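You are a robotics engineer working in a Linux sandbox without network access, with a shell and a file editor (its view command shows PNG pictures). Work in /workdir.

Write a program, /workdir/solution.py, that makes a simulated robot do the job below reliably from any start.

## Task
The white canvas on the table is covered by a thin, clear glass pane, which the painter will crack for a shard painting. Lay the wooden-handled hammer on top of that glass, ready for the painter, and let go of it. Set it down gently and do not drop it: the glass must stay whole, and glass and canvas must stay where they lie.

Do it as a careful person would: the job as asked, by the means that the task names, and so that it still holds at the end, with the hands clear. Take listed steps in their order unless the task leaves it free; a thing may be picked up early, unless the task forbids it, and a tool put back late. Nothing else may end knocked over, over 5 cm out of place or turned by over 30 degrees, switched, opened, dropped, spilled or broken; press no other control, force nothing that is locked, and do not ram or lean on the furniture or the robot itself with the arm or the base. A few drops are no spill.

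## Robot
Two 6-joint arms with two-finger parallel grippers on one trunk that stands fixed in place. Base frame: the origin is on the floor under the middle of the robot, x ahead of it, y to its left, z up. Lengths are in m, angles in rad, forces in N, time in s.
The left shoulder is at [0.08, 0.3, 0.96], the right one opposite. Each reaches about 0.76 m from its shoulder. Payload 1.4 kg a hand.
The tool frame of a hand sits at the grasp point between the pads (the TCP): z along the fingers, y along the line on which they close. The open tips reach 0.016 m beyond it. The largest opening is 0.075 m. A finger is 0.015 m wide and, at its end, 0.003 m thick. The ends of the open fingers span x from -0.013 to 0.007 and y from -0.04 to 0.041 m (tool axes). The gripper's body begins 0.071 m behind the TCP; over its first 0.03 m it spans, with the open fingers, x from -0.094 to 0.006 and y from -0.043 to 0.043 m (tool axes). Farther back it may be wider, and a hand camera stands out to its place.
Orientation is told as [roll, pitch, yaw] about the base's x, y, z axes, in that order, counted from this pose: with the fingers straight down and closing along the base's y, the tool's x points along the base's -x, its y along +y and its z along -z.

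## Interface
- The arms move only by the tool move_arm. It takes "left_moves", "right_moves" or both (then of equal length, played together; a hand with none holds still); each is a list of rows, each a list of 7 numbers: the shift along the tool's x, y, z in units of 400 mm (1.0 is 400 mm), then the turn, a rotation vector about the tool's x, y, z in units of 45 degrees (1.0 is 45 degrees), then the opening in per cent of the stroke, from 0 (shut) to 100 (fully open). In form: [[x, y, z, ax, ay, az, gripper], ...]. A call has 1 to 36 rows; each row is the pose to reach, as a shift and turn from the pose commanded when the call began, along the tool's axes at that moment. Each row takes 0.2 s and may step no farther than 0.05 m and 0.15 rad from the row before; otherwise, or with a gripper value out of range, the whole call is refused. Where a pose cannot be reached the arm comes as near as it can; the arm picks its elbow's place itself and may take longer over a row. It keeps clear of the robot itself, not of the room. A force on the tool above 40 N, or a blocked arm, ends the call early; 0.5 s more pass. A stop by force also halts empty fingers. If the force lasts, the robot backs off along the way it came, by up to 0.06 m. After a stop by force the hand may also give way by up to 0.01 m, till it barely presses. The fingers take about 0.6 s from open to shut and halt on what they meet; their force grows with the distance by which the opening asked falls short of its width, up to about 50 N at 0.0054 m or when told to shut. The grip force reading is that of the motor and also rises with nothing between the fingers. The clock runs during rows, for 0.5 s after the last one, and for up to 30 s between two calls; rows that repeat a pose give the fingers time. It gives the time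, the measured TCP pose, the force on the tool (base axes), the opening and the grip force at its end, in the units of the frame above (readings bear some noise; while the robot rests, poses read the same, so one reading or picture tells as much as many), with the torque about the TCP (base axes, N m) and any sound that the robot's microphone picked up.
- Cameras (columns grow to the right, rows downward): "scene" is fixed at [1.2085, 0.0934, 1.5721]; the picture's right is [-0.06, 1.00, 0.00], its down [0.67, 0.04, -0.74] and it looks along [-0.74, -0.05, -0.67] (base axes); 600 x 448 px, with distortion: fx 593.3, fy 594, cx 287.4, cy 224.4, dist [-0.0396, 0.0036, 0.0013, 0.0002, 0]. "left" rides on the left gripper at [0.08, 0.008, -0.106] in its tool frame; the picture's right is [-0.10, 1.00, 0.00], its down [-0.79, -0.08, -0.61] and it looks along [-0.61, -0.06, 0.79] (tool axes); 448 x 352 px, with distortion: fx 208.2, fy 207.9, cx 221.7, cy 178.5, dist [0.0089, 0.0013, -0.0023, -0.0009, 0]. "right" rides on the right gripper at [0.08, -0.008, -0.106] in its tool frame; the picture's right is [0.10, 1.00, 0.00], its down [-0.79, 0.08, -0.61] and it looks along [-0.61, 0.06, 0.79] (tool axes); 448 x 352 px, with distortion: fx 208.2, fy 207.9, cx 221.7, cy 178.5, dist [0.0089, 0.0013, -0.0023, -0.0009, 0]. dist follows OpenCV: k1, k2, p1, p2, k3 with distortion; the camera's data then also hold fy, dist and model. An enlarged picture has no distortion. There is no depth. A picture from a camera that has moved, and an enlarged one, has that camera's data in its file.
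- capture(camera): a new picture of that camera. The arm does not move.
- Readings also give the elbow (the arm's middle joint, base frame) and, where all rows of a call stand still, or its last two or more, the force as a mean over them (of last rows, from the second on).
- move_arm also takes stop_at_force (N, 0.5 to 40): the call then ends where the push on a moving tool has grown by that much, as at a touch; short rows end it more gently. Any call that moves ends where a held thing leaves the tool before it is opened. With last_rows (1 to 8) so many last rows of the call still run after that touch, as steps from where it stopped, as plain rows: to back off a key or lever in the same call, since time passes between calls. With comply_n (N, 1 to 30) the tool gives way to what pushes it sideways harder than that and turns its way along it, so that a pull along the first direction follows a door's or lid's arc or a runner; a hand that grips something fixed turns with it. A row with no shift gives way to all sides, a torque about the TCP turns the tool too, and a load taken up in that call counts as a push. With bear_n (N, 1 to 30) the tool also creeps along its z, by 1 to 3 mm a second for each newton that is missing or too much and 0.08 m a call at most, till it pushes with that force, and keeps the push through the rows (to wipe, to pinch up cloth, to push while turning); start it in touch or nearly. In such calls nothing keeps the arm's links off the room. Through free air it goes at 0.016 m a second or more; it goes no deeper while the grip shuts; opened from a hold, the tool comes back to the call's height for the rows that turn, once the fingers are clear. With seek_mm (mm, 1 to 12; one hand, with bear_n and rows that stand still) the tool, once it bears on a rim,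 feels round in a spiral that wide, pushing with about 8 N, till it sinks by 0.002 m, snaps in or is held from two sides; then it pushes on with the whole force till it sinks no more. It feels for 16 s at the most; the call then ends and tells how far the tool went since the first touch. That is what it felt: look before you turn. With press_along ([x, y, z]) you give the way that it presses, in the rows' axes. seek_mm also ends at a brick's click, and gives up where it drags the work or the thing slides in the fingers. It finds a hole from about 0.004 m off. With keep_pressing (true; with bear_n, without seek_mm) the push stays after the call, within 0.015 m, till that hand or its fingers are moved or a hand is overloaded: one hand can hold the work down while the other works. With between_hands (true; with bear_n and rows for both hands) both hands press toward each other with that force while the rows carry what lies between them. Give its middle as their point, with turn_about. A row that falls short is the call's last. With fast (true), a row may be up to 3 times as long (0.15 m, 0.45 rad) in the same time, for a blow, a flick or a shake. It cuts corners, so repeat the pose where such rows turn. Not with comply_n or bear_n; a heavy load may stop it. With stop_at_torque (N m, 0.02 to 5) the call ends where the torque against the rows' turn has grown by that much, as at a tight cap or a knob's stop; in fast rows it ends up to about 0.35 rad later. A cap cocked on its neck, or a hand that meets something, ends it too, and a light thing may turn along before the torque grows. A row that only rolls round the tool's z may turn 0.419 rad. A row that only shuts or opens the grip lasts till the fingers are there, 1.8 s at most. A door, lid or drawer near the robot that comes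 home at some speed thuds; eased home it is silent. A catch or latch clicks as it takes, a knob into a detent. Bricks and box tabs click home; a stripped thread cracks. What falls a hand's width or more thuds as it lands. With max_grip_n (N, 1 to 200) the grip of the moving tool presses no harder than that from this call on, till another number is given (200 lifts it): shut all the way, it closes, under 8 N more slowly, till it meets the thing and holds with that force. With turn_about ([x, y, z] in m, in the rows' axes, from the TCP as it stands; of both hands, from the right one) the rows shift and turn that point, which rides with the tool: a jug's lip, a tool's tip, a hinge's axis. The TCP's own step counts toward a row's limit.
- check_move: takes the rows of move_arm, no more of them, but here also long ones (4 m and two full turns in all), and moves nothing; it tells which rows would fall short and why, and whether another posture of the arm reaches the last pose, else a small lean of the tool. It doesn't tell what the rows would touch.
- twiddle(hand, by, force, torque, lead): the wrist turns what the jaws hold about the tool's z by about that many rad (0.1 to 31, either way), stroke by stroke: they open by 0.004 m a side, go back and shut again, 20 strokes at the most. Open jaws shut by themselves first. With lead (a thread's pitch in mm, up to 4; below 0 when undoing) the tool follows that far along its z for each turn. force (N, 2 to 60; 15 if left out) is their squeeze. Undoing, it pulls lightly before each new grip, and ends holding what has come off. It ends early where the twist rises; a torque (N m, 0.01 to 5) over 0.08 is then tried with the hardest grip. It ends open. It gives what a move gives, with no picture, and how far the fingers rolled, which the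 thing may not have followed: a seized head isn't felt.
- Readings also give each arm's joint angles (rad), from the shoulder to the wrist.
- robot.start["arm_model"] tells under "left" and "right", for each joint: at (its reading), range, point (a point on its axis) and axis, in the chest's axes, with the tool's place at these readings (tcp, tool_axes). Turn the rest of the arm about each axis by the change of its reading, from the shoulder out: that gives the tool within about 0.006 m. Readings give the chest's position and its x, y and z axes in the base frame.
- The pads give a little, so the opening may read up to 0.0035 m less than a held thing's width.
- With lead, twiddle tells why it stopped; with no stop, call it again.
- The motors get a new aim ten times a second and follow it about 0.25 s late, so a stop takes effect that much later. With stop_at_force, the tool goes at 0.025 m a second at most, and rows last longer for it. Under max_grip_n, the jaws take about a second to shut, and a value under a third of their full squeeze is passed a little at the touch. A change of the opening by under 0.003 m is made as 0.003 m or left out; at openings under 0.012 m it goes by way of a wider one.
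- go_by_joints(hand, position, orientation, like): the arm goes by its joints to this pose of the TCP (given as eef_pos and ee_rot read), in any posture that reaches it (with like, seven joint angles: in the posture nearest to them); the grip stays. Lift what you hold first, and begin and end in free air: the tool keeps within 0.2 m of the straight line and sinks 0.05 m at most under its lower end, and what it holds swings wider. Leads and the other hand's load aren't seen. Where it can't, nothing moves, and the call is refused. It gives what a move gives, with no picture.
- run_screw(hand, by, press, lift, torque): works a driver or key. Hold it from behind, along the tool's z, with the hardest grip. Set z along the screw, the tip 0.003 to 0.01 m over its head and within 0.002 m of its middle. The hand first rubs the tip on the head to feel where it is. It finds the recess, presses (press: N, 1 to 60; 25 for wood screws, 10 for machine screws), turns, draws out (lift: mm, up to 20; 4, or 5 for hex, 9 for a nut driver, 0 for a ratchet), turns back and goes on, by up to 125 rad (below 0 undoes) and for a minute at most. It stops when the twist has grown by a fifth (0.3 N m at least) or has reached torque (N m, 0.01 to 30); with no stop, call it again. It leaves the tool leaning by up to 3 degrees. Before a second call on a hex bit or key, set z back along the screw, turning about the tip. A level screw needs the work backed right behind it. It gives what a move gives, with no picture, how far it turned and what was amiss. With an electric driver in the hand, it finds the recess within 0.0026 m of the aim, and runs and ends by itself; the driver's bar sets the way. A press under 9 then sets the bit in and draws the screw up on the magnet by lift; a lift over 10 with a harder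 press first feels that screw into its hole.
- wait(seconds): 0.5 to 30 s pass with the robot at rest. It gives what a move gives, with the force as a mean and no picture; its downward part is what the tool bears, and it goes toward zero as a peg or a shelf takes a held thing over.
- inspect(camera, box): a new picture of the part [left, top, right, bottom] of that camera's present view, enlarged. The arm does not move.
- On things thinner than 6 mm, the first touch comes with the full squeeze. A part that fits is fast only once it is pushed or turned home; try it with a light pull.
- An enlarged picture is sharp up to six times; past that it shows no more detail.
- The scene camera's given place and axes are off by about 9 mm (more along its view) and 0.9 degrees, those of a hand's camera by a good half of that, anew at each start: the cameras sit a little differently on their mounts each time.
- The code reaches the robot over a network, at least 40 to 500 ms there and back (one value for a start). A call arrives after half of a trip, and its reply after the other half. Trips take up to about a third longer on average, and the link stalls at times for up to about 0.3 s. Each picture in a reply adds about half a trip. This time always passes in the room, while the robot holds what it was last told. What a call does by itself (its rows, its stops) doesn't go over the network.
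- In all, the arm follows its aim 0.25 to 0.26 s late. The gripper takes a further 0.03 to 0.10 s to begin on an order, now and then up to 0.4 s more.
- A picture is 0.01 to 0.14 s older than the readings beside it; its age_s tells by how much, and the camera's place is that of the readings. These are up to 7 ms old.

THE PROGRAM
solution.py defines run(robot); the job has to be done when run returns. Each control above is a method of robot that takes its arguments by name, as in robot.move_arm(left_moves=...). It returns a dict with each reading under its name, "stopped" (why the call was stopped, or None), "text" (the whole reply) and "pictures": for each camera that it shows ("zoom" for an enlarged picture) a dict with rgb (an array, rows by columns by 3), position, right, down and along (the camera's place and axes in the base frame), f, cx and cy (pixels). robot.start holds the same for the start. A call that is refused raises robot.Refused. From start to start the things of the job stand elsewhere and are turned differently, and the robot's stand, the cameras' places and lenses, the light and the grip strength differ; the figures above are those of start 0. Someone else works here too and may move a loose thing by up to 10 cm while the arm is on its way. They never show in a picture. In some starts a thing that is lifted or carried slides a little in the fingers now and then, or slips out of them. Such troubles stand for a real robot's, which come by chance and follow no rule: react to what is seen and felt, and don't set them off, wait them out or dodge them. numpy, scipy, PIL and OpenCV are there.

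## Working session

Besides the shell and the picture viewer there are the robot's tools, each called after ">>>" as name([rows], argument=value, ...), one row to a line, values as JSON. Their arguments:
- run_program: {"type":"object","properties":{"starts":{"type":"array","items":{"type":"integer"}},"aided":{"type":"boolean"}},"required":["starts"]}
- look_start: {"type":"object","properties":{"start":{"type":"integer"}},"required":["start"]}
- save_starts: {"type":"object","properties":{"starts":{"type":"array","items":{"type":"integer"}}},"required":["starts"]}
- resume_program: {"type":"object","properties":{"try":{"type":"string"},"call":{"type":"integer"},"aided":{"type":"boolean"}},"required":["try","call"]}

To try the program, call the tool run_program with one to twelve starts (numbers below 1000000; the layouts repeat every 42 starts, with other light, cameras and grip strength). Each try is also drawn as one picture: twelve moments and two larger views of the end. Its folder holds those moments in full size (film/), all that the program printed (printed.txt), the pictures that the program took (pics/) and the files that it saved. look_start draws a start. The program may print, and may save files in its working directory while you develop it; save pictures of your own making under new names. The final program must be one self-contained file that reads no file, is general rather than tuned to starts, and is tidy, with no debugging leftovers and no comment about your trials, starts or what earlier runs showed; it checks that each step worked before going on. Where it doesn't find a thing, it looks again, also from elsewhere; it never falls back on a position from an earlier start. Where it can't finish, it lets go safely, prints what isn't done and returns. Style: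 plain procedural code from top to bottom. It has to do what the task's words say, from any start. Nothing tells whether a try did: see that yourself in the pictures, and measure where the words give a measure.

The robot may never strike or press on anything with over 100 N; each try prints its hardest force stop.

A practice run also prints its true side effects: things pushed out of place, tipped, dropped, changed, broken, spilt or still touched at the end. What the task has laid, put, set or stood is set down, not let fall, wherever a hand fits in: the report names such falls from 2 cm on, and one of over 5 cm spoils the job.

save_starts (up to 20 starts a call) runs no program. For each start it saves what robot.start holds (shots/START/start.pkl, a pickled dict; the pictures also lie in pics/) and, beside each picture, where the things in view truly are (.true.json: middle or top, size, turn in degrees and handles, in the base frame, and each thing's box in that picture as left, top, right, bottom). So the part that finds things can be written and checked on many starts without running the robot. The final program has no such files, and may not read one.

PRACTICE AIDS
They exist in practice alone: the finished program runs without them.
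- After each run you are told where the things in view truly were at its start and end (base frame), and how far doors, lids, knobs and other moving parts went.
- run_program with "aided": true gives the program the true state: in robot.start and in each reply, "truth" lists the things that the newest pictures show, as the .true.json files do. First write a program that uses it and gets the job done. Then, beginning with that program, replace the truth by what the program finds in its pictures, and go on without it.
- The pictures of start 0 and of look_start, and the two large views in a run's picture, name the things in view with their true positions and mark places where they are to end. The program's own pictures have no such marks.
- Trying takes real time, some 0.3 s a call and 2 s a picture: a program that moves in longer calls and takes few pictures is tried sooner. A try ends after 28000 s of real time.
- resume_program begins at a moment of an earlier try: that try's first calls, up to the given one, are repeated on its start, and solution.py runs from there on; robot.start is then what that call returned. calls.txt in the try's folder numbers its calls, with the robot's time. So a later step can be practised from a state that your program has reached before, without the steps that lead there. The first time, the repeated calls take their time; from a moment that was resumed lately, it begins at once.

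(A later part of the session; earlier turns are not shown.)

```bash
cd /workdir; cat dev/src/f_job.py dev/src/g_dev.py dev/build.py dev/show.py
```

```text
# ---------------------------------------------------------------- finding things

def corrected(picture, change):
    """The picture with its camera shifted and turned a little."""
    rotation = Rotation.from_rotvec(change[3:]).as_matrix()
    return dict(picture, position=picture['position'] + change[:3],
                **{axis: rotation @ picture[axis] for axis in ('right', 'down', 'along')})


def calibrated(picture, sightings):
    """The scene picture with its camera moved to agree with what the hands have seen.

    A sighting is a point in the base frame and the scene camera's pixel for it.
    """
    change, spread = np.zeros(6), np.array([.007, .007, .007, .014, .014, .014])
    if sightings:
        points, pixels = map(np.array, zip(*sightings))
        for _ in range(2):
            now = project(corrected(picture, change * spread), points)
            slopes = np.array([project(corrected(picture, (change + nudge) * spread), points) - now
                               for nudge in np.eye(6) * .01]).reshape(6, -1) / .01
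            change = np.linalg.solve(slopes @ slopes.T + 3. ** 2 * len(points) * np.eye(6),
                                     slopes @ ((pixels - now).ravel() + slopes.T @ change))
    return corrected(picture, change * spread)


def hammer_in_scene(picture, glass, near=None):
    """The pose of the lying hammer in a scene picture, or None; near narrows the search."""
    if near is None:
        place = spot_hammer(picture)
        raised = place.copy()
        raised[:2] += ((picture['position'][:2] - place[:2]) * (GLASS_TOP - TABLE)
                       / (picture['position'][2] - TABLE))
        on_glass = outside(glass, CANVAS_HALF, to_base(raised, [BALANCE, 0]))[0] < 0
        near = lying(raised, GLASS_TOP) if on_glass else lying(place, TABLE)
    pose, shown = fit_hammer(picture, near, np.array([.006, .006, 1e-4, 1e-3, 1e-3, .04]),
                             (2.5, 1.5, 1.), near[0])
    note('scene', picture, pose, shown)  #DEV
    return pose if shown > .45 else None


def read_scene(picture, sightings):
    """The glass, the table and the hammer in a scene picture, or None if one is missing."""
    picture = calibrated(picture, sightings)
    glass = find_glass(picture)
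    hammer = None if glass is None else hammer_in_scene(picture, glass)
    say('glass', glass, DEBUG)  #DEV
    if hammer is None:
        return None
    return {'picture': picture, 'glass': glass, 'table': find_table(picture, glass),
            'hammer': hammer}


def take_picture(robot, camera='scene'):
    return snap(robot, camera)  #DEV
    return robot.capture(camera=camera)['pictures'][camera]


def hammer_from_hand(arm, guess, doubt):
    """The hammer's pose as the hand's camera sees it, or None; doubt is the guess's error."""
    side = arm['side']
    picture = take_picture(arm['robot'], side)
    hand = hand_pose(arm)
    hidden = gripper_mask(picture, hand, arm['reply'][side + '_width'])
    spread = np.array([doubt, doubt, .6 * doubt, 2 * doubt, 2 * doubt, 2 * doubt])
    blurs = [blur for blur in (12, 8, 5, 3, 2, 1.2) if blur < 600 * doubt]
    pose, shown = fit_hammer(picture, guess, spread, blurs, hand[0], hidden)
    note('hand', picture, pose, shown, guess, hidden, hand, doubt)  #DEV
    return pose if shown > .6 else None


def survey(arm, hammer):
    """Look at the hammer from a hand held well above it; returns its pose as seen, or None."""
    base = BASE[arm['side']]
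    head, middle = [hammer[0] + hammer[1] @ [x, 0, 0] - base for x in (HEAD, 0)]
    target = head if np.hypot(*head[:2]) < np.hypot(*middle[:2]) + .05 else (head + 2 * middle) / 3
    target = .75 * target + .25 * middle
    distance = np.hypot(*target[:2])
    for back, rise in ((.07, .105), (.11, .135)):
        tilt = np.interp(distance, (.4, .55, .75), (.35, .52, .8))
        posture = np.array([np.arctan2(target[1], target[0]), 0, hammer[0][2] + rise, tilt, 0, 0])
        posture[1] = max(distance - back + WRIST[2] * np.sin(tilt) - WRIST[0] * np.cos(tilt), .27)
        posture[1] += min(arm_limits(posture)[0] - .012, 0)
        travel(arm, within_reach(posture))
        seen = hammer_from_hand(arm, (hammer[0] + .008 * UP, hammer[1]), .028)
        if seen is not None:
            return seen
    return None


def flattened(seen, like):
    """The pose seen from a hand, laid flat at the height of another."""
    place = place_of(seen)
    place[:2] = (seen[0] + seen[1] @ [BALANCE, 0, 0])[:2]
    place[:2] = to_base(place, [-BALANCE, 0])[0]
    return lying(place, like[0][2] - HALF_THICK)


def apart(first, second):
    """The most that the head or the butt differs between two poses of the hammer."""
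    return max(np.linalg.norm(first[0] - second[0] + (first[1] - second[1]) @ [x, 0, 0])
               for x in (HEAD, BUTT))


# ---------------------------------------------------------------- moving the hammer

def take_hold(arm, grip, seen):
    """Bring the hand to a grip on the hammer. Returns the hammer's pose then, or None."""
    side = arm['side']
    arm['opening'] = grip['opening']
    target = posture_of(side, compose(seen, grip['pose']))
    travel(arm, within_reach(target + (0, -.015, .05, 0, 0, 0)))
    seen = hammer_from_hand(arm, seen, .012)
    if seen is None:
        return None
    target = posture_of(side, compose(seen, grip['pose']))
    say('target', target, 'reach', arm_limits(target))  #DEV
    for height in (.035, .016):
        if not follow(arm, [within_reach(target + (0, 0, height, 0, 0, 0))], .4):
            return None
        learn_lag(arm, .8)
    arm['goal'] = target + (0, 0, .016, 0, 0, 0)
    touch = feel_down(arm, target[2], 3)
    say('touch', touch, 'expected', target[2] - .002, 'off', posture_of(side, hand_pose(arm)) - target)  #DEV
    snap(arm['robot'], side, 'touch')  #DEV
    if touch is None or touch > target[2] + .015:
        return None
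    if grip['kind'] != 'hook':
        ease_up(arm, .0015)
        width = set_opening(arm, 0)
        say('width', width)  #DEV
        if not .006 < width < .036:
            return None
    return seen


def way_between(grip, start, end):
    """Places for the hammer that keep the gripping hand on an arc about its arm's base."""
    base, (point, rotation) = BASE[grip['side']][:2], grip['pose']
    bearing = np.arctan2(-rotation[1, 0], -rotation[0, 0])
    polar = []
    for place in (start, end):
        x, y = to_base(place, point[:2])[0] - base
        polar.append([np.arctan2(y, x), np.hypot(x, y), wrap(place[2] + bearing - np.arctan2(y, x))])
    polar = np.array(polar)
    length = np.linalg.norm((polar[1] - polar[0]) * (polar[:, 1].max(), 1, .2))
    swing, radius, aslant = np.linspace(*polar, 2 + int(length / .05)).T
    outward = np.c_[np.cos(swing), np.sin(swing)]
    places = np.c_[base + radius[:, None] * outward, aslant + swing - bearing]
    places[:, :2] = to_base(places, -point[:2])[:, 0]
    too_near = np.maximum(.22 - to_base(places, [BUTT, 0])[:, 0, 0], 0)
    places[1:-1, :2] += (too_near[:, None] * outward)[1:-1]
    return places


def shift_hammer(arm, move, hammer, glass):
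    """Take the held hammer to the move's place and set it down. Returns whether all went well."""
    grip, side = move['grip'], arm['side']
    places = way_between(grip, place_of(hammer), move['to'])
    surface = hammer[0][2] - HALF_THICK
    start = posture_of(side, compose(hammer, grip['pose']))
    misread = arm['goal'] - start

    def posture_at(place, height, tip=0.):
        posture = posture_of(side, compose(lying(place, height), tipped(grip['pose'], tip)))
        sag = .07 * max(posture[1] - start[1], 0)
        return posture + misread + (0, 0, sag, 0, 0, 0)

    if grip['kind'] == 'hook':
        arm['lag'] = arm['lag'] - (0, 0, .005, 0, 0, 0)
        return follow(arm, [posture_at(place, surface) for place in places[1:]], .25)
    if grip['kind'] == 'drag':
        height = surface + .008
    elif outside(glass, CANVAS_HALF, to_base(places, HAMMER_OUTLINE)).min() < .05:
        height = TABLE + CARRY_RISE
    else:
        height = TABLE + .03
    if not (follow(arm, [posture_at(places[0], height)], .35) and settle(arm, .005)):
        return False
    if grip['kind'] == 'carry':  #DEV
        hammer_from_hand(arm, compose(hand_pose(arm), inverse(grip['pose'])), .012)  #DEV
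    for place in places[1:]:
        if not follow(arm, [posture_at(place, height)], .5) or not holding(arm):
            return False
        learn_lag(arm, .7)
    if grip['kind'] == 'carry':  #DEV
        hammer_from_hand(arm, compose(hand_pose(arm), inverse(grip['pose'])), .012)  #DEV
    down = posture_at(places[-1], move['surface'], move['tip'])
    if grip['kind'] == 'carry':
        follow(arm, [down + (0, 0, height - move['surface'], 0, 0, 0)], .4)
        settle(arm, .005)
        follow(arm, [down + (0, 0, min(height - move['surface'] - .015, .015), 0, 0, 0)], .25)
    touch = feel_down(arm, down[2], 4)
    say('set down', touch, 'expected', down[2], 'lag', arm['lag'])  #DEV
    if grip['kind'] == 'carry':  #DEV
        snap(arm['robot'], side, 'down'); snap(arm['robot'], 'scene', 'down')  #DEV
    return touch is not None


def inverse(pose):
    return -pose[1].T @ pose[0], pose[1].T


def holding(arm):
    return arm['opening'] == 0 and arm['reply'][arm['side'] + '_width'] > .005


def let_go(arm, opening):
    """Open the fingers where they are, and lift the hand clear."""
    if arm['opening'] < opening:
        set_opening(arm, opening)
    follow(arm, [arm['goal'] + (0, 0, .045, 0, 0, 0)], .35)
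    settle(arm, .012)


def laid_well(view, tries):
    """Whether the hammer lies on the glass, as far inside its edge as the arms can manage."""
    if view['hammer'][0][2] < GLASS_TOP:
        return False
    head, whole = glass_margins(place_of(view['hammer']), view['glass'])
    say('margins', head, whole)  #DEV
    return head > .004 and (whole > .004 or tries > 0)


def run(robot):
    arms = {side: new_arm(robot, side) for side in BASE}
    sightings, failed, placings = [], [], 0
    for attempt in range(12):
        for arm in arms.values():
            park(arm)
            arm['opening'] = STROKE
        picture = take_picture(robot)
        view = read_scene(picture, sightings)
        if view is None:
            continue
        if laid_well(view, placings):
            print('The hammer lies on the glass.')
            return
        move = plan(view['hammer'], view['glass'], view['table'], failed)
        head = view['hammer'][0] + view['hammer'][1] @ [HEAD, 0, 0]
        side = move['grip']['side'] if move else min(BASE, key=lambda s: np.linalg.norm(head - BASE[s]))
        seen = survey(arms[side], view['hammer'])
        if seen is None:
            continue
        again = hammer_in_scene(calibrated(take_picture(robot), sightings), view['glass'], view['hammer'])
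        if again is None:
            park(arms[side])
            again = hammer_in_scene(calibrated(take_picture(robot), sightings), view['glass'], view['hammer'])
        if again is None or apart(again, view['hammer']) > .012:
            continue
        hammer = flattened(seen, view['hammer'])
        sightings.append((hammer[0] + hammer[1] @ [BALANCE, 0, 0],
                          project(view['picture'], again[0] + again[1] @ [BALANCE, 0, 0])))
        view = read_scene(picture, sightings) or view
        move = plan(hammer, view['glass'], view['table'], failed)
        say('PLAN', describe(move))  #DEV
        if move is None:
            break
        if move['grip']['side'] != side:
            park(arms[side])
            side = move['grip']['side']
            seen = survey(arms[side], hammer)
            if seen is None:
                continue
        arm = arms[side]
        seen = take_hold(arm, move['grip'], seen)
        if seen is None or not shift_hammer(arm, move, flattened(seen, hammer), view['glass']):
            failed.append(move['grip'])
            say('FAILED')  #DEV
        elif move['surface'] == GLASS_TOP:
            placings += 1
        let_go(arm, move['grip']['opening'])
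    for arm in arms.values():
        park(arm)
    print('Not done: the hammer does not lie on the glass.')


import pickle  #DEV
np.set_printoptions(precision=3, suppress=True, linewidth=200)  #DEV
LOG, TRUTH, FITS, CLOCK = open('log.txt', 'w'), {}, [], [0.]  #DEV
def say(*a):  #DEV
    print(f'{CLOCK[0]:6.1f}', *[round(float(x), 3) if isinstance(x, (float, np.floating)) else np.array(x) if isinstance(x, tuple) else x for x in a], file=LOG, flush=True)  #DEV
def trace(arm, goal):  #DEV
    r, h = arm['reply'], arm['side']; m = posture_of(h, hand_pose(arm)); CLOCK[0] = r['time_s']  #DEV
    odd = [l for l in r['text'].split('\n') if any(w in l.lower() for w in ('short', 'sound', 'heard', 'microphone'))]  #DEV
    say('   .', h[0], m, 'err', np.round((goal - m) * 1000).astype(int), 'lead', np.round((arm['command'] - m) * 1000).astype(int), 'F', np.round(r[h + '_ft_force']).astype(int), r[h + '_width'])  #DEV
    if odd or r['stopped']: say('!!', r['stopped'], odd)  #DEV
def snap(robot, camera, tag=None):  #DEV
    r = robot.capture(camera=camera); CLOCK[0] = r['time_s']  #DEV
    for t in r.get('truth') or []: TRUTH[t['name']] = t  #DEV
    if tag and 'tack hammer' in TRUTH: t = TRUTH['tack hammer']; say('truth', tag, t['centre'], t['yaw'] - 90, t['tilt'], t['foot_top_z'])  #DEV
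    if tag: FITS.append(dict(kind=tag, picture=r['pictures'][camera], pose=None, shown=0, truth=dict(TRUTH), t=CLOCK[0])); pickle.dump(FITS, open('fits.pkl', 'wb'))  #DEV
    return r['pictures'][camera]  #DEV
def note(kind, picture, pose, shown, guess=None, hidden=None, hand=None, doubt=None):  #DEV
    FITS.append(dict(kind=kind, picture=picture, pose=pose, shown=shown, guess=guess, hidden=hidden, hand=hand, doubt=doubt, truth=dict(TRUTH), t=CLOCK[0])); pickle.dump(FITS, open('fits.pkl', 'wb'))  #DEV
    out = [f'fit {kind} #{len(FITS) - 1}', shown, pose[0], round(np.degrees(place_of(pose)[2]))]  #DEV
    if guess is not None: out += ['vs guess', np.round(guess[1].T @ (pose[0] - guess[0] + (pose[1] - guess[1]) @ [BALANCE, 0, 0]) * 1000), np.degrees(Rotation.from_matrix(guess[1].T @ pose[1]).as_rotvec()).round(1)]  #DEV
    if 'tack hammer' in TRUTH:  #DEV
        t = TRUTH['tack hammer']; true = np.array(t['centre']), turn('z', np.radians(t['yaw'] - 90))  #DEV
        out += ['vs truth', np.round(true[1].T @ (pose[0] - true[0] + (pose[1] - true[1]) @ [BALANCE, 0, 0]) * 1000), np.degrees(Rotation.from_matrix(true[1].T @ pose[1]).as_rotvec()).round(1), 'tilt', t['tilt'], t['foot_top_z']]  #DEV
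    say(*out)  #DEV
def describe(m):  #DEV
    if m is None: return None  #DEV
    g = m['grip']; p, R = g['pose']; z = R[:, 2]  #DEV
    return f"{g['side'][0]}:{g['kind']}({p[0]:.3f},{p[1]:.3f} b{np.degrees(np.arctan2(z[1],z[0])):.0f} t{np.degrees(np.arccos(-z[2])):.0f} sl{np.degrees(np.arcsin(R[2,1])):.0f})->{'G' if m['surface']>.87 else 'T'}({m['to'][0]:.2f},{m['to'][1]:.2f},{np.degrees(wrap(m['to'][2])):.0f}){' tip%.2f'%m['tip'] if m['tip'] else ''} c{m['cost']:.1f}"  #DEV
import glob,sys,types
def source(dev=True,parts=None):
    s=''.join(open(f).read() for f in sorted(glob.glob('/workdir/dev/src/*.py')) if parts is None or f.split('/')[-1][0] in parts)
    if not dev: s=''.join(l for l in s.splitlines(True) if '#DEV' not in l)
    return s.rstrip('\n')+'\n'
def module(parts=None):
    m=types.ModuleType('sol'); open('/tmp/sol_dev.py','w').write(source(True,parts)); exec(compile(source(True,parts),'/tmp/sol_dev.py','exec'),m.__dict__); return m
if __name__=='__main__':
    open('/workdir/solution.py','w').write(source('final' not in sys.argv))
"""python3 dev/show.py RUNDIR [idx...] -> pics/show.png with overlays of logged fits"""
import sys,pickle; sys.path.insert(0,'/workdir/dev')
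import build,cv2,numpy as np
S=build.module('abcde')
def draw(e,txt,size=(400,314)):
    p=e['picture']; im=p['rgb'].copy()
    if e['pose'] is not None:
        pts=S.outline(p,e['pose'])[:,:3]
        for q in S.project(p,pts@e['pose'][1].T+e['pose'][0]): cv2.circle(im,tuple(np.clip(q,-1e4,1e4).astype(int).tolist()),1 if e['kind']=='hand' else 0,(0,255,0),-1)
    im=cv2.resize(im,size); cv2.putText(im,txt,(4,size[1]-8),0,.55,(255,255,0),2); return im
def sheet(ims,cols=5,out='/workdir/pics/show.png'):
    ims=list(ims); cols=min(cols,len(ims))
    while len(ims)%cols: ims.append(ims[0]*0)
    cv2.imwrite(out,np.vstack([np.hstack(ims[i:i+cols]) for i in range(0,len(ims),cols)])[...,::-1])
if __name__=='__main__':
    ims=[]
    for a in sys.argv[1:]:
        d,_,idx=a.partition(':'); F=pickle.load(open(f'/workdir/runs/{d}/fits.pkl','rb'))
        idx=[int(i) for i in idx.split(',')] if idx else [i for i,e in enumerate(F) if e['kind']!='scene']
        ims+=[draw(F[i],f"{d[9:]} #{i} {F[i]['kind']} {F[i]['shown']:.2f}") for i in idx]
    sheet(ims)
```

```bash
cd /workdir; sed -i "s/r = robot.capture(camera=camera); CLOCK\[0\] = r\['time_s'\]/r = robot.capture(camera=camera)/" dev/src/g_dev.py && python3 dev/build.py && grep -n "capture" solution.py
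```

```text
748:    return robot.capture(camera=camera)['pictures'][camera]
981:    r = robot.capture(camera=camera)  #DEV
```

>>> run_program(starts=[15,0], aided=true)

```text
start 15: the program ran to its end; ended at 167 s after 110 calls; force stops 0; side effects: none; picture: runs/017_start15/film.png
truly, at the start (base frame, m): tack hammer middle [0.774, -0.19, 0.87], turned -102.0 degrees; glass pane middle [0.47, 0.22, 0.881], turned 90.0 degrees; white canvas middle [0.47, 0.22, 0.87], turned 90.0 degrees
truly, at the end (base frame, m): tack hammer middle [0.48, 0.215, 0.892], turned -1.0 degrees; glass pane middle [0.47, 0.22, 0.881], turned 90.0 degrees
The hammer lies on the glass.

start 0: the program ran to its end; ended at 273 s after 185 calls; force stops 0; side effects: none; picture: runs/017_start0/film.png
truly, at the start (base frame, m): tack hammer middle [0.621, -0.107, 0.87], turned 112.0 degrees; glass pane middle [0.561, 0.23, 0.881], turned 90.0 degrees; white canvas middle [0.561, 0.23, 0.87], turned 90.0 degrees
truly, at the end (base frame, m): tack hammer middle [0.546, 0.23, 0.892], turned 29.0 degrees; glass pane middle [0.561, 0.23, 0.881], turned 90.0 degrees
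The hammer lies on the glass.
```

```bash
cd /workdir; for s in 15 0; do echo == $s; grep -v '   \.' runs/017_start$s/log.txt | cut -c1-230; done
```

```text
== 15
  11.8 fit scene #0 0.993 [ 0.765 -0.227  0.871] 168 vs truth [ 2. 38.  1.] [-0.  -0.  -0.2] tilt 0 [0.858, 0.881]
  11.8 glass [0.471 0.196 1.571] 1.168
  22.1 fit hand #1 0.924 [ 0.782 -0.186  0.863] 167 vs guess [ -9. -46. -14.] [-2.5 -1.6 -0.8] vs truth [-7. -8. -5.] [-2.5 -1.6 -1. ] tilt 0 [0.858, 0.881]
  22.1 fit scene #2 0.993 [ 0.764 -0.227  0.871] 168 vs truth [ 2. 38.  1.] [-0.  -0.  -0.2] tilt 0 [0.858, 0.881]
  22.1 fit scene #3 0.954 [ 0.782 -0.191  0.871] 167 vs truth [-8. -2.  1.] [-0.   0.  -0.7] tilt 0 [0.858, 0.881]
  22.1 glass [0.491 0.221 1.571] 1.136
  22.1 PLAN r:carry(0.115,0.000 b180 t43 sl0)->G(0.47,0.22,-90) c1.6
  29.8 !! None ["right hand out of reach, approached as far as the arm can: row 5 (row 5: the arm can't take that pose from this posture; short by 0.006 m and 0.035 rad)"]
  32.4 fit hand #4 0.838 [ 0.719 -0.195  0.864] 170 vs guess [59. 28.  2.] [ 0.5 -1.   2.9] vs truth [-34.   1.  -3.] [-2.1 -2.5 -0. ] tilt 0 [0.858, 0.881]
  32.4 target [ 0.272  0.489  0.876  0.667 -0.259  0.372] reach [0.076 1.142]
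  46.1 touch 0.874 expected 0.874 off [-0.     0.001 -0.002  0.014  0.003 -0.008]
  46.1 truth touch [0.686, -0.189, 0.87] -190.0 0 [0.858, 0.881]
  53.0 width 0.022
  57.1 fit hand #6 0.768 [ 0.698 -0.189  0.917] 168 vs guess [24. -4.  0.] [-0.4  1.7 -2.2] vs truth [-11.  -1.  -1.] [-3.1 -0.7 -3.1] tilt 1 [0.908, 0.931]
  72.7 fit hand #7 0.765 [0.477 0.194 0.92 ] -93 vs guess [25.  3. -1.] [ 0.5  0.4 -2.9] vs truth [-6.  2.  3.] [-3.   1.  -3.2] tilt 2 [0.901, 0.928]
  81.2 set down 0.903 expected 0.899 lag [ 0.005  0.012  0.     0.079 -0.002  0.034]
  81.2 truth down [0.47, 0.189, 0.891] -90.0 0 [0.88, 0.902]
  81.2 truth down [0.47, 0.189, 0.891] -90.0 0 [0.88, 0.902]
  99.7 fit scene #10 0.947 [0.486 0.19  0.892] -90 vs truth [-1. 16.  0.] [ 0.   0.  -0.2] tilt 0 [0.88, 0.904]
  99.7 glass [0.491 0.224 1.571] 1.464
  99.7 margins 0.003 0.003
 109.3 fit hand #11 0.863 [0.462 0.192 0.894] -89 vs guess [ -2. -23.  -5.] [ 3.6 -0.7  1.4] vs truth [-3. -7.  3.] [ 3.6 -0.7  1.1] tilt 0 [0.88, 0.904]
 109.3 fit scene #12 0.947 [0.486 0.19  0.892] -90 vs truth [-1. 16.  0.] [ 0.   0.  -0.2] tilt 0 [0.88, 0.904]
 109.3 fit scene #13 0.953 [0.475 0.188 0.892] -90 vs truth [1. 4. 0.] [ 0.   0.  -0.5] tilt 0 [0.88, 0.904]
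 109.3 glass [0.479 0.224 1.571] 1.464
 109.3 PLAN l:carry(0.085,0.000 b0 t24 sl0)->G(0.48,0.22,-90) c1.2
 120.7 fit hand #14 0.741 [0.47  0.198 0.895] -89 vs guess [-6.  8. -0.] [-2.6  0.8 -0.6] vs truth [-9.  1.  3.] [1.  0.  0.5] tilt 0 [0.88, 0.904]
 120.7 target [-0.372  0.437  0.904  0.179 -0.38   1.158] reach [0.086 0.59 ]
 131.9 touch 0.898 expected 0.902 off [ 0.003 -0.001 -0.006  0.014 -0.011 -0.001]
 131.9 truth touch [0.47, 0.189, 0.89] -90.0 0 [0.878, 0.901]
 137.1 width 0.022
 139.3 fit hand #16 0.37 [0.47  0.205 0.923] -90 vs guess [-6. -1.  5.] [-1.4  1.6 -0.9] vs truth [-12.   1.   4.] [-0.9  2.  -0.2] tilt 2 [0.901, 0.93]
 141.3 fit hand #17 0.39 [0.479 0.229 0.926] -91 vs guess [-6. -1.  5.] [-1.5  1.5 -0.9] vs truth [-15.   0.   4.] [-0.4  2.3 -0.7] tilt 1 [0.904, 0.934]
 151.8 set down 0.898 expected 0.899 lag [ 0.004  0.    -0.011  0.027 -0.017  0.004]
 151.8 truth down [0.48, 0.215, 0.89] -91.0 1 [0.878, 0.902]
 151.8 truth down [0.481, 0.215, 0.89] -91.0 1 [0.878, 0.902]
 166.2 fit scene #20 0.954 [0.485 0.214 0.892] -91 vs truth [1. 5. 0.] [ 0.   0.  -0.3] tilt 0 [0.88, 0.904]
 166.2 glass [0.479 0.221 1.571] 1.516
 166.2 margins 0.029 0.029
== 0
  10.5 fit scene #0 0.846 [ 0.627 -0.099  0.87 ] 22 vs truth [8. 6. 0.] [-0.   0.  -0.2] tilt 0 [0.858, 0.881]
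  10.5 glass [0.576 0.231 1.571] 1.354
  22.6 fit hand #1 0.966 [ 0.622 -0.099  0.887] 22 vs guess [-4.  2.  8.] [-0.3  0.1  0.4] vs truth [ 4.  7. 17.] [-0.3  0.1  0.3] tilt 0 [0.858, 0.881]
  22.6 fit scene #2 0.863 [ 0.627 -0.099  0.87 ] 22 vs truth [8. 5. 0.] [-0.   0.  -0.2] tilt 0 [0.858, 0.881]
  22.6 fit scene #3 0.912 [ 0.622 -0.098  0.87 ] 22 vs truth [5. 7. 0.] [-0.  -0.  -0.3] tilt 0 [0.858, 0.881]
  22.6 glass [0.571 0.234 1.571] 1.358
  22.6 PLAN r:drag(-0.060,0.000 b0 t28 sl0)->T(0.47,-0.07,-12) c4.0
  32.5 fit hand #4 0.96 [ 0.626 -0.101  0.887] 22 vs guess [ 3. -3.  1.] [ 0.1 -0.4  0.1] vs truth [ 7.  5. 18.] [-0.3 -0.3  0.4] tilt 0 [0.858, 0.881]
  32.5 target [ 0.329  0.499  0.896  0.493  0.025 -0.057] reach [0.042 0.739]
  44.1 touch 0.882 expected 0.894 off [-0.     0.    -0.014  0.005  0.004 -0.   ]
  44.1 truth touch [0.621, -0.107, 0.87] 22.0 0 [0.858, 0.881]
  49.6 width 0.023
  61.5 set down 0.886 expected 0.882 lag [ 0.003 -0.002 -0.002  0.017 -0.026  0.005]
  74.1 fit scene #6 0.901 [ 0.469 -0.07   0.87 ] -12 vs truth [ 3. 12.  0.] [ 0.   0.  -0.5] tilt 0 [0.858, 0.881]
  74.1 glass [0.571 0.234 1.571] 1.454
  84.9 fit hand #7 0.98 [ 0.47  -0.091  0.888] -13 vs guess [  6. -22.  11.] [-2.  -0.9 -0.7] vs truth [  9. -10.  20.] [-2.  -0.9 -1.2] tilt 0 [0.858, 0.881]
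  84.9 fit scene #8 0.894 [ 0.469 -0.07   0.87 ] -12 vs truth [ 3. 12.  0.] [-0.  -0.  -0.5] tilt 0 [0.858, 0.881]
  84.9 fit scene #9 0.913 [ 0.469 -0.081  0.87 ] -12 vs truth [6. 1. 0.] [0. 0. 0.] tilt 0 [0.858, 0.881]
  84.9 glass [0.569 0.221 1.571] 1.462
  84.9 PLAN r:drag(0.050,0.000 b0 t28 sl0)->T(0.42,-0.07,-13) c2.7
 104.6 fit hand #10 0.926 [ 0.484 -0.075  0.878] -8 vs guess [10. 26. -3.] [2.8 1.8 4.7] vs truth [19. 16.  5.] [2.8 1.8 3.5] tilt 0 [0.858, 0.881]
 110.2 fit hand #11 0.856 [ 0.474 -0.076  0.883] -10 vs guess [-9. -6.  4.] [-0.9  0.8 -2.1] vs truth [10.  9.  9.] [1.8 2.6 1.5] tilt 0 [0.858, 0.881]
 110.2 target [ 0.463  0.481  0.89   0.38  -0.238  0.609] reach [0.056 0.707]
 121.6 touch 0.882 expected 0.888 off [ 0.001 -0.001 -0.008  0.007 -0.005  0.001]
 121.6 truth touch [0.463, -0.081, 0.87] -12.0 0 [0.858, 0.881]
 127.3 width 0.022
 134.6 set down 0.884 expected 0.882 lag [ 0.003 -0.002  0.001  0.027 -0.004  0.004]
 146.0 fit scene #13 0.974 [ 0.417 -0.076  0.87 ] -14 vs truth [6. 1. 1.] [ 0.   0.  -0.3] tilt 0 [0.857, 0.881]
 146.0 glass [0.569 0.221 1.571] 1.432
 158.1 fit hand #14 0.964 [ 0.423 -0.09   0.886] -16 vs guess [  9. -14.   7.] [-2.5  0.  -1.4] vs truth [ 15. -14.  17.] [-2.5  0.  -1.7] tilt 0 [0.857, 0.881]
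 158.1 fit scene #15 0.89 [ 0.417 -0.076  0.87 ] -14 vs truth [6. 1. 1.] [ 0.   0.  -0.2] tilt 0 [0.857, 0.881]
 158.1 fit scene #16 0.974 [ 0.419 -0.081  0.87 ] -14 vs truth [ 9. -3.  1.] [ 0.   0.  -0.1] tilt 0 [0.857, 0.881]
 158.1 glass [0.571 0.216 1.571] 1.453
 158.1 PLAN l:carry(0.085,0.000 b0 t38 sl0)->G(0.55,0.23,-60) c1.7
 169.0 fit hand #17 0.864 [ 0.412 -0.087  0.889] -15 vs guess [-12.   1.   2.] [-0.3  0.7  0.8] vs truth [  3. -12.  19.] [-2.8  0.8 -0.9] tilt 0 [0.857, 0.881]
 169.0 target [-0.801  0.535  0.897  0.596  0.282 -0.471] reach [0.02  0.781]
 174.9 touch 0.899 expected 0.895 off [-0.001  0.001  0.003 -0.004  0.001 -0.003]
 174.9 truth touch [0.411, -0.076, 0.869] -14.0 0 [0.857, 0.881]
 178.0 width 0.021
 180.5 !! stopped in row 4 (left hand): the held thing left the tool; the commanded pose is now the measured one []
 180.5 FAILED
 183.8 !! None ["left hand out of reach, approached as far as the arm can: row 2 (row 2: the arm can't take that pose from this posture; short by 0.012 m and 0.0 rad)"]
 195.0 fit scene #19 0.968 [ 0.414 -0.076  0.87 ] -14 vs truth [ 9. -3.  1.] [ 0.   0.  -0.4] tilt 1 [0.857, 0.881]
 195.0 glass [0.571 0.218 1.597] 1.437
 208.9 fit hand #20 0.945 [ 0.419 -0.086  0.886] -16 vs guess [  7. -11.   7.] [-3.1  0.1 -1.4] vs truth [ 16. -13.  17.] [-3.1  0.1 -1.8] tilt 1 [0.857, 0.881]
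 208.9 fit scene #21 0.904 [ 0.414 -0.077  0.87 ] -14 vs truth [ 9. -3.  1.] [ 0.   0.  -0.2] tilt 1 [0.857, 0.881]
 208.9 fit scene #22 0.962 [ 0.415 -0.079  0.87 ] -14 vs truth [10. -5.  1.] [-0.   0.  -0.2] tilt 1 [0.857, 0.881]
 208.9 glass [0.571 0.215 1.597] 1.455
 208.9 PLAN l:carry(0.085,0.000 b0 t38 sl0)->G(0.55,0.23,-60) c2.0
 220.5 fit hand #23 0.897 [ 0.406 -0.081  0.889] -15 vs guess [-13.   2.   2.] [0.3 0.8 0.6] vs truth [  3. -11.  18.] [-2.8  0.9 -1.2] tilt 1 [0.857, 0.881]
 220.5 target [-0.801  0.527  0.896  0.595  0.278 -0.467] reach [0.027 0.824]
 229.8 touch 0.888 expected 0.894 off [-0.    -0.001 -0.008  0.009  0.003 -0.003]
 229.8 truth touch [0.406, -0.072, 0.869] -14.0 1 [0.857, 0.881]
 234.5 width 0.022
 237.0 fit hand #25 0.39 [ 0.422 -0.082  0.939] -14 vs guess [15.  4.  5.] [-2.6  4.6  1.7] vs truth [21. -6. 21.] [-5.1  6.2  2.5] tilt 0 [0.898, 0.921]
 247.7 fit hand #26 0.39 [0.565 0.207 0.939] -58 vs guess [23.  7.  2.] [-1.2  5.3  2. ] vs truth [30.  9. 22.] [-2.5  2.5  2.3] tilt 6 [0.885, 0.94]
 257.6 set down 0.909 expected 0.91 lag [ 0.025 -0.014  0.035  0.034 -0.032  0.02 ]
 257.6 truth down [0.546, 0.23, 0.89] -61.0 0 [0.878, 0.902]
 257.6 truth down [0.546, 0.23, 0.89] -61.0 0 [0.878, 0.902]
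 273.2 fit scene #29 0.913 [0.552 0.219 0.892] -60 vs truth [12.  1.  0.] [ 0.  -0.   0.8] tilt 0 [0.88, 0.904]
 273.2 glass [0.571 0.215 1.597] 1.405
 273.2 margins 0.036 0.036
```

View /workdir/runs/017_start15/film.png

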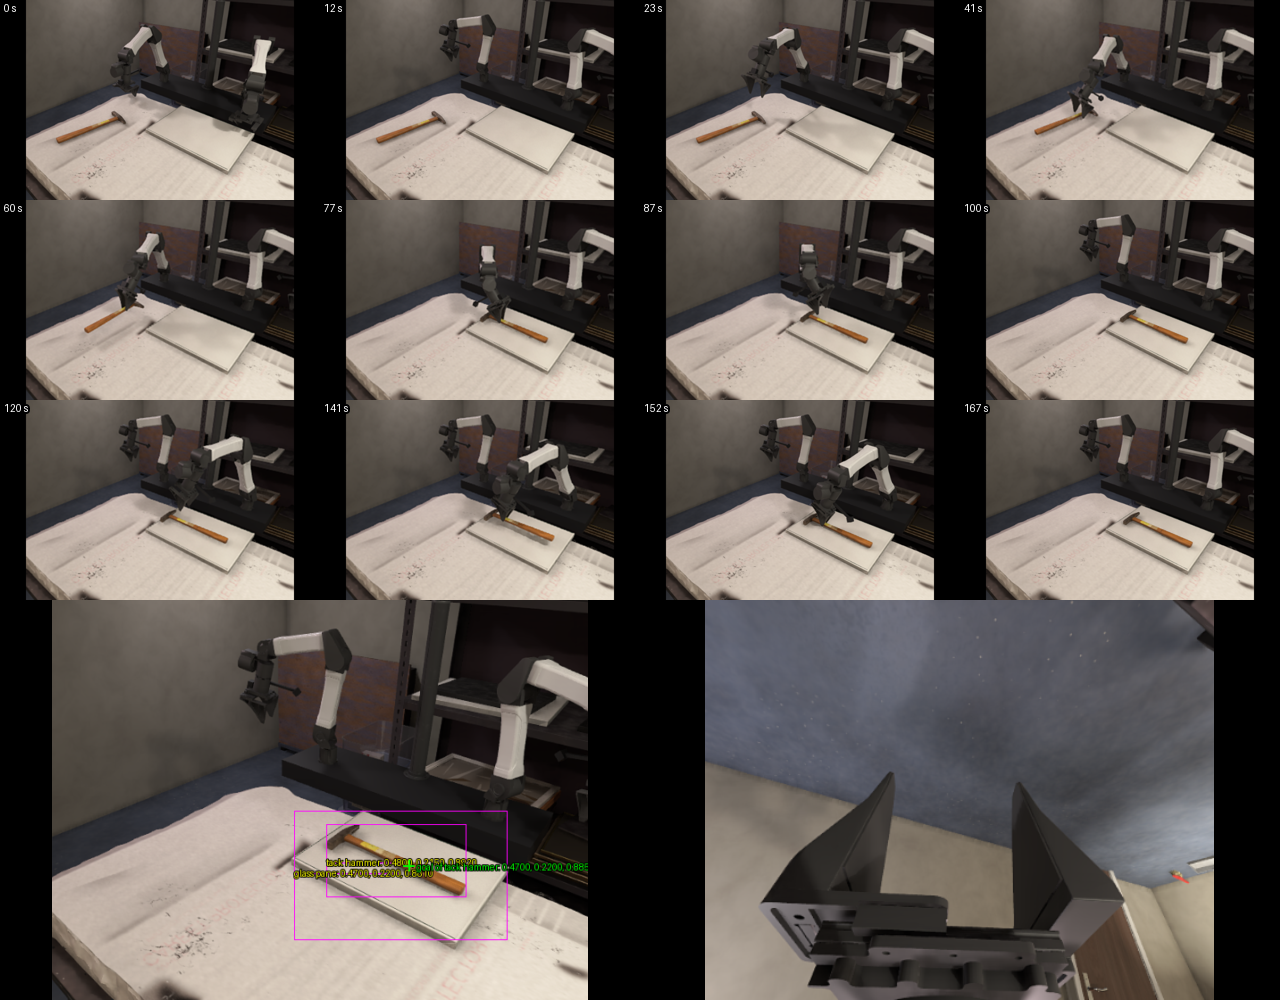

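```bash
cd /workdir
cat > dev/brief.py <<'E'
"""python3 dev/brief.py NNN [starts] : condensed logs"""
import sys,glob,re
run=sys.argv[1]; only=sys.argv[2:]
for d in sorted(glob.glob(f'/workdir/runs/{run}_start*'),key=lambda d:int(d.split('start')[-1])):
    s=d.split('start')[-1]
    if only and s not in only: continue
    print('==',s)
    for l in open(d+'/log.txt'):
        l=l.rstrip()
        if '   .' in l[:12]: continue
        w=l.split()[1]
        if w=='fit':
            m=re.match(r'\s*(\S+) fit (\w+) #(\d+) (\S+)',l)
            if float(m.group(4))>(.7 if m.group(2)=='hand' else .6) and not only: continue
            l=re.sub(r'\s+',' ',l).replace('[ ','[')
        if w in('glass','target') and not only and 'None' not in l: continue
        if w=='truth' and not only: continue
        if w=='!!' and 'out of reach' in l: l=l[:7]+'!! reach '+' '.join(re.findall(r'short by [^)]*',l))
        print(re.sub(r' +',' ',l)[:200])
E
awk '$1>168 && $1<181' runs/017_start0/log.txt | cut -c1-200; echo;  awk '$1>220 && $1<235' runs/017_start0/log.txt | cut -c1-200
```

```text
 169.0    . l [-0.796  0.529  0.942  0.601  0.283 -0.451] err [ 2  0  2 10 -3  4] lead [-2  0  4  4  2  3] F [ 6 -6  1] 0.075
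 169.0 fit hand #17 0.864 [ 0.412 -0.087  0.889] -15 vs guess [-12.   1.   2.] [-0.3  0.7  0.8] vs truth [  3. -12.  19.] [-2.8  0.8 -0.9] tilt 0 [0.857, 0.881]
 169.0 target [-0.801  0.535  0.897  0.596  0.282 -0.471] reach [0.02  0.781]
 171.1    . l [-0.8    0.531  0.942  0.608  0.283 -0.464] err [ -2   3 -11 -12  -1  -7] lead [-4  3 -7 -9  2 -5] F [-6  6 -2] 0.075
 172.3    . l [-0.802  0.538  0.896  0.566  0.282 -0.466] err [ 0 -3 17 29 -1 -5] lead [-3  0 12 23  1 -9] F [ 8 -8  0] 0.075
 173.2    . l [-0.801  0.536  0.909  0.599  0.281 -0.472] err [ 0 -1  0 -3  1  1] lead [-3 -1  9 14  3 -6] F [ 10 -10   2] 0.075
 174.1    . l [-0.802  0.536  0.905  0.596  0.282 -0.473] err [ 0 -2  0  0  0  2] lead [-3 -1  9 17  2 -5] F [ 5 -7  2] 0.075
 174.9    . l [-0.802  0.536  0.899  0.592  0.283 -0.474] err [ 1 -1  1  4 -1  3] lead [-3 -2 10 21  1 -4] F [ 4 -3  1] 0.075
 174.9 touch 0.899 expected 0.895 off [-0.001  0.001  0.003 -0.004  0.001 -0.003]
 174.9 truth touch [0.411, -0.076, 0.869] -14.0 0 [0.857, 0.881]
 175.9    . l [-0.802  0.535  0.901  0.592  0.282 -0.474] err [ 1 -1 -2  4 -1  3] lead [-3 -1 13 21  1 -4] F [-2  1 -3] 0.075
 178.0    . l [-0.801  0.534  0.902  0.578  0.277 -0.473] err [-1  0 -3 17  5  2] lead [-4  0 12 35  7 -5] F [-2  2  0] 0.021
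 178.0 width 0.021
 180.5    . l [-0.8    0.531  0.96   0.628  0.278 -0.472] err [ -1   3 -10 -32   4   2] lead [ -4   0   4 -15   5  -5] F [ 0 -1  1] 0.0
 180.5 !! stopped in row 4 (left hand): the held thing left the tool; the commanded pose is now the measured one []
 180.5 FAILED

 220.5    . l [-0.793  0.522  0.946  0.618  0.272 -0.451] err [ 2  0 -2 -3 -3  3] lead [  2 -19  49  21  -3   1] F [0 0 0] 0.075
 220.5 fit hand #23 0.897 [ 0.406 -0.081  0.889] -15 vs guess [-13.   2.   2.] [0.3 0.8 0.6] vs truth [  3. -11.  18.] [-2.8  0.9 -1.2] tilt 1 [0.857, 0.881]
 220.5 target [-0.801  0.527  0.896  0.595  0.278 -0.467] reach [0.027 0.824]
 222.7    . l [-0.796  0.523  0.941  0.615  0.274 -0.464] err [ -5   4 -10 -20   5  -3] lead [ -3 -15  39   1   2  -2] F [-3  5  0] 0.075
 223.9    . l [-0.8    0.527  0.908  0.584  0.276 -0.464] err [ 0  0  3 11  2 -2] lead [ -2 -16  44  17   3  -4] F [-11  12  -3] 0.075
 224.8    . l [-0.801  0.529  0.908  0.599  0.275 -0.465] err [ 0 -1  0 -3  3 -2] lead [ -2 -18  43  11   6  -5] F [ 2 -3  2] 0.075
 225.6    . l [-0.802  0.529  0.902  0.594  0.277 -0.466] err [ 1 -1  2  1  1 -1] lead [ -1 -18  45  16   4  -4] F [ 7 -6  2] 0.075
 226.4    . l [-0.801  0.528  0.893  0.584  0.276 -0.464] err [ 0 -1  7 11  2 -3] lead [ -1 -18  50  26   5  -6] F [ 5 -6  1] 0.075
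 227.3    . l [-0.801  0.528  0.889  0.595  0.279 -0.469] err [ 1 -1  7  1 -1  3] lead [ -1 -18  50  19   3  -1] F [ 9 -8  3] 0.075
 228.1    . l [-0.801  0.526  0.888  0.597  0.278 -0.469] err [ 1  1  4 -2  0  3] lead [  0 -17  47  17   3  -1] F [-8  8 -2] 0.075
 228.9    . l [-0.801  0.527  0.889  0.602  0.28  -0.47 ] err [ 1  0 -1 -6 -1  3] lead [  0 -18  43  12   2   0] F [ 2 -2  2] 0.075
 229.8    . l [-0.801  0.527  0.888  0.604  0.281 -0.469] err [ 0  1 -4 -9 -3  3] lead [ -1 -17  39   9   1   0] F [ 8 -8  4] 0.075
 229.8 touch 0.888 expected 0.894 off [-0.    -0.001 -0.008  0.009  0.003 -0.003]
 229.8 truth touch [0.406, -0.072, 0.869] -14.0 1 [0.857, 0.881]
 230.9    . l [-0.802  0.526  0.888  0.605  0.28  -0.469] err [ 2  1  0 -9 -2  2] lead [  0 -17  43   9   1  -1] F [-4  4 -1] 0.075
 231.7    . l [-0.802  0.526  0.889  0.603  0.282 -0.471] err [ 2  1 -1 -8 -3  4] lead [  1 -17  46  11   0   1] F [-7  8 -2] 0.075
 232.5    . l [-0.801  0.526  0.893  0.603  0.281 -0.47 ] err [ 1  2 -5 -8 -3  3] lead [  0 -16  46  11   1   0] F [-4  5 -1] 0.075
 234.5    . l [-0.802  0.526  0.894  0.603  0.282 -0.471] err [ 1  2 -6 -7 -4  4] lead [  0 -16  45  11   0   1] F [-2  1  0] 0.022
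 234.5 width 0.022
```

>>> run_program(starts=[1,3,4,5,6,8,9,10,11,12,13,14], aided=true)

```text
start 1: the program ran to its end; ended at 94 s after 68 calls; force stops 0; side effects: none; picture: runs/018_start1/film.png
truly, at the start (base frame, m): tack hammer middle [0.808, -0.087, 0.87], turned -66.0 degrees; glass pane middle [0.47, 0.122, 0.881], turned 90.0 degrees; white canvas middle [0.47, 0.122, 0.87], turned 90.0 degrees
truly, at the end (base frame, m): tack hammer middle [0.482, 0.122, 0.892], turned 0.0 degrees; glass pane middle [0.47, 0.122, 0.881], turned 90.0 degrees
The hammer lies on the glass.

start 3: the program ran to its end; ended at 103 s after 65 calls; force stops 0; side effects: none; picture: runs/018_start3/film.png
truly, at the start (base frame, m): tack hammer middle [0.795, -0.082, 0.87], turned -61.0 degrees; glass pane middle [0.42, 0.046, 0.881], turned 90.0 degrees; white canvas middle [0.42, 0.046, 0.87], turned 90.0 degrees
truly, at the end (base frame, m): tack hammer middle [0.443, 0.047, 0.892], turned 1.0 degrees; glass pane middle [0.42, 0.046, 0.881], turned 90.0 degrees
The hammer lies on the glass.

start 4: the program ran to its end; ended at 291 s after 185 calls; force stops 5, the hardest at 40 N; side effects: none; picture: runs/018_start4/film.png
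truly, at the start (base frame, m): tack hammer middle [0.839, -0.361, 0.87], turned -146.0 degrees; glass pane middle [0.42, 0.042, 0.881], turned 90.0 degrees; white canvas middle [0.42, 0.042, 0.87], turned 90.0 degrees
truly, at the end (base frame, m): tack hammer middle [0.433, 0.038, 0.892], turned 1.0 degrees; glass pane middle [0.42, 0.042, 0.881], turned 90.0 degrees
The hammer lies on the glass.

start 5: the program ran to its end; ended at 430 s after 262 calls; force stops 0; side effects: none; picture: runs/018_start5/film.png
truly, at the start (base frame, m): tack hammer middle [0.607, -0.311, 0.87], turned 154.0 degrees; glass pane middle [0.47, 0.172, 0.881], turned 90.0 degrees; white canvas middle [0.47, 0.172, 0.87], turned 90.0 degrees
truly, at the end (base frame, m): tack hammer middle [0.444, 0.181, 0.892], turned -171.0 degrees; glass pane middle [0.465, 0.187, 0.881], turned 88.0 degrees
The hammer lies on the glass.

start 6: the program ran to its end; ended at 175 s after 106 calls; force stops 0; side effects: none; picture: runs/018_start6/film.png
truly, at the start (base frame, m): tack hammer middle [0.759, -0.231, 0.87], turned -136.0 degrees; glass pane middle [0.47, 0.183, 0.881], turned 90.0 degrees; white canvas middle [0.47, 0.183, 0.87], turned 90.0 degrees
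truly, at the end (base frame, m): tack hammer middle [0.477, 0.192, 0.892], turned 1.0 degrees; glass pane middle [0.47, 0.183, 0.881], turned 90.0 degrees
The hammer lies on the glass.

start 8: the program ran to its end; ended at 176 s after 91 calls; force stops 0; side effects: none; picture: runs/018_start8/film.png
truly, at the start (base frame, m): tack hammer middle [0.893, -0.395, 0.869], turned -99.0 degrees; glass pane middle [0.459, -0.07, 0.881], turned 90.0 degrees; white canvas middle [0.459, -0.07, 0.87], turned 90.0 degrees
truly, at the end (base frame, m): tack hammer middle [0.473, -0.087, 0.892], turned -1.0 degrees; glass pane middle [0.459, -0.07, 0.881], turned 90.0 degrees
The hammer lies on the glass.

start 9: the program ran to its end; ended at 621 s after 512 calls; force stops 1, the hardest at 44 N; side effects: none; picture: runs/018_start9/film.png
truly, at the start (base frame, m): tack hammer middle [0.854, -0.383, 0.87], turned -68.0 degrees; glass pane middle [0.42, 0.008, 0.881], turned 90.0 degrees; white canvas middle [0.42, 0.008, 0.87], turned 90.0 degrees
truly, at the end (base frame, m): tack hammer middle [0.421, 0.006, 0.892], turned -1.0 degrees; glass pane middle [0.42, 0.008, 0.881], turned 90.0 degrees
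The hammer lies on the glass.

start 10: the program ran to its end; ended at 203 s after 158 calls; force stops 0; side effects: none; picture: runs/018_start10/film.png
truly, at the start (base frame, m): tack hammer middle [0.55, 0.013, 0.87], turned 104.0 degrees; glass pane middle [0.47, 0.354, 0.881], turned 90.0 degrees; white canvas middle [0.47, 0.354, 0.87], turned 90.0 degrees
truly, at the end (base frame, m): tack hammer middle [0.5, 0.305, 0.892], turned 157.0 degrees; glass pane middle [0.47, 0.354, 0.881], turned 90.0 degrees; white canvas middle [0.47, 0.354, 0.87], turned 90.0 degrees
The hammer lies on the glass.

start 11: the program ran to its end; ended at 280 s after 193 calls; force stops 0; side effects: none; picture: runs/018_start11/film.png
truly, at the start (base frame, m): tack hammer middle [0.807, -0.009, 0.87], turned -62.0 degrees; glass pane middle [0.47, 0.38, 0.881], turned 90.0 degrees; white canvas middle [0.47, 0.38, 0.87], turned 90.0 degrees
truly, at the end (base frame, m): tack hammer middle [0.492, 0.4, 0.892], turned -32.0 degrees; glass pane middle [0.47, 0.38, 0.881], turned 90.0 degrees; white canvas middle [0.47, 0.38, 0.87], turned 90.0 degrees
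The hammer lies on the glass.

start 12: the program ran to its end; ended at 330 s after 196 calls; force stops 0; side effects: none; picture: runs/018_start12/film.png
truly, at the start (base frame, m): tack hammer middle [0.424, -0.031, 0.87], turned 166.0 degrees; glass pane middle [0.746, -0.18, 0.881], turned -90.0 degrees; white canvas middle [0.746, -0.18, 0.87], turned -90.0 degrees
truly, at the end (base frame, m): tack hammer middle [0.806, -0.211, 0.891], turned -90.0 degrees; glass pane middle [0.746, -0.18, 0.881], turned -90.0 degrees
truly, parts that move: spray nozzle slides from 0 (shut) to 3 (open) mm: -0 at the start, -0 to -0 on the way, -0 at the end
The hammer lies on the glass.

start 13: the program ran to its end; ended at 229 s after 145 calls; force stops 0; side effects: none; picture: runs/018_start13/film.png
truly, at the start (base frame, m): tack hammer middle [0.826, -0.152, 0.87], turned -93.0 degrees; glass pane middle [0.42, 0.065, 0.881], turned 90.0 degrees; white canvas middle [0.42, 0.065, 0.87], turned 90.0 degrees
truly, at the end (base frame, m): tack hammer middle [0.435, 0.058, 0.892], turned -1.0 degrees; glass pane middle [0.42, 0.065, 0.881], turned 90.0 degrees
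The hammer lies on the glass.

start 14: the program ran to its end; ended at 183 s after 123 calls; force stops 0; side effects: none; picture: runs/018_start14/film.png
truly, at the start (base frame, m): tack hammer middle [0.802, -0.133, 0.87], turned -92.0 degrees; glass pane middle [0.721, 0.339, 0.881], turned 45.0 degrees; white canvas middle [0.721, 0.339, 0.87], turned 45.0 degrees
truly, at the end (base frame, m): tack hammer middle [0.709, 0.347, 0.892], turned -49.0 degrees; glass pane middle [0.721, 0.339, 0.881], turned 45.0 degrees
The hammer lies on the glass.
```

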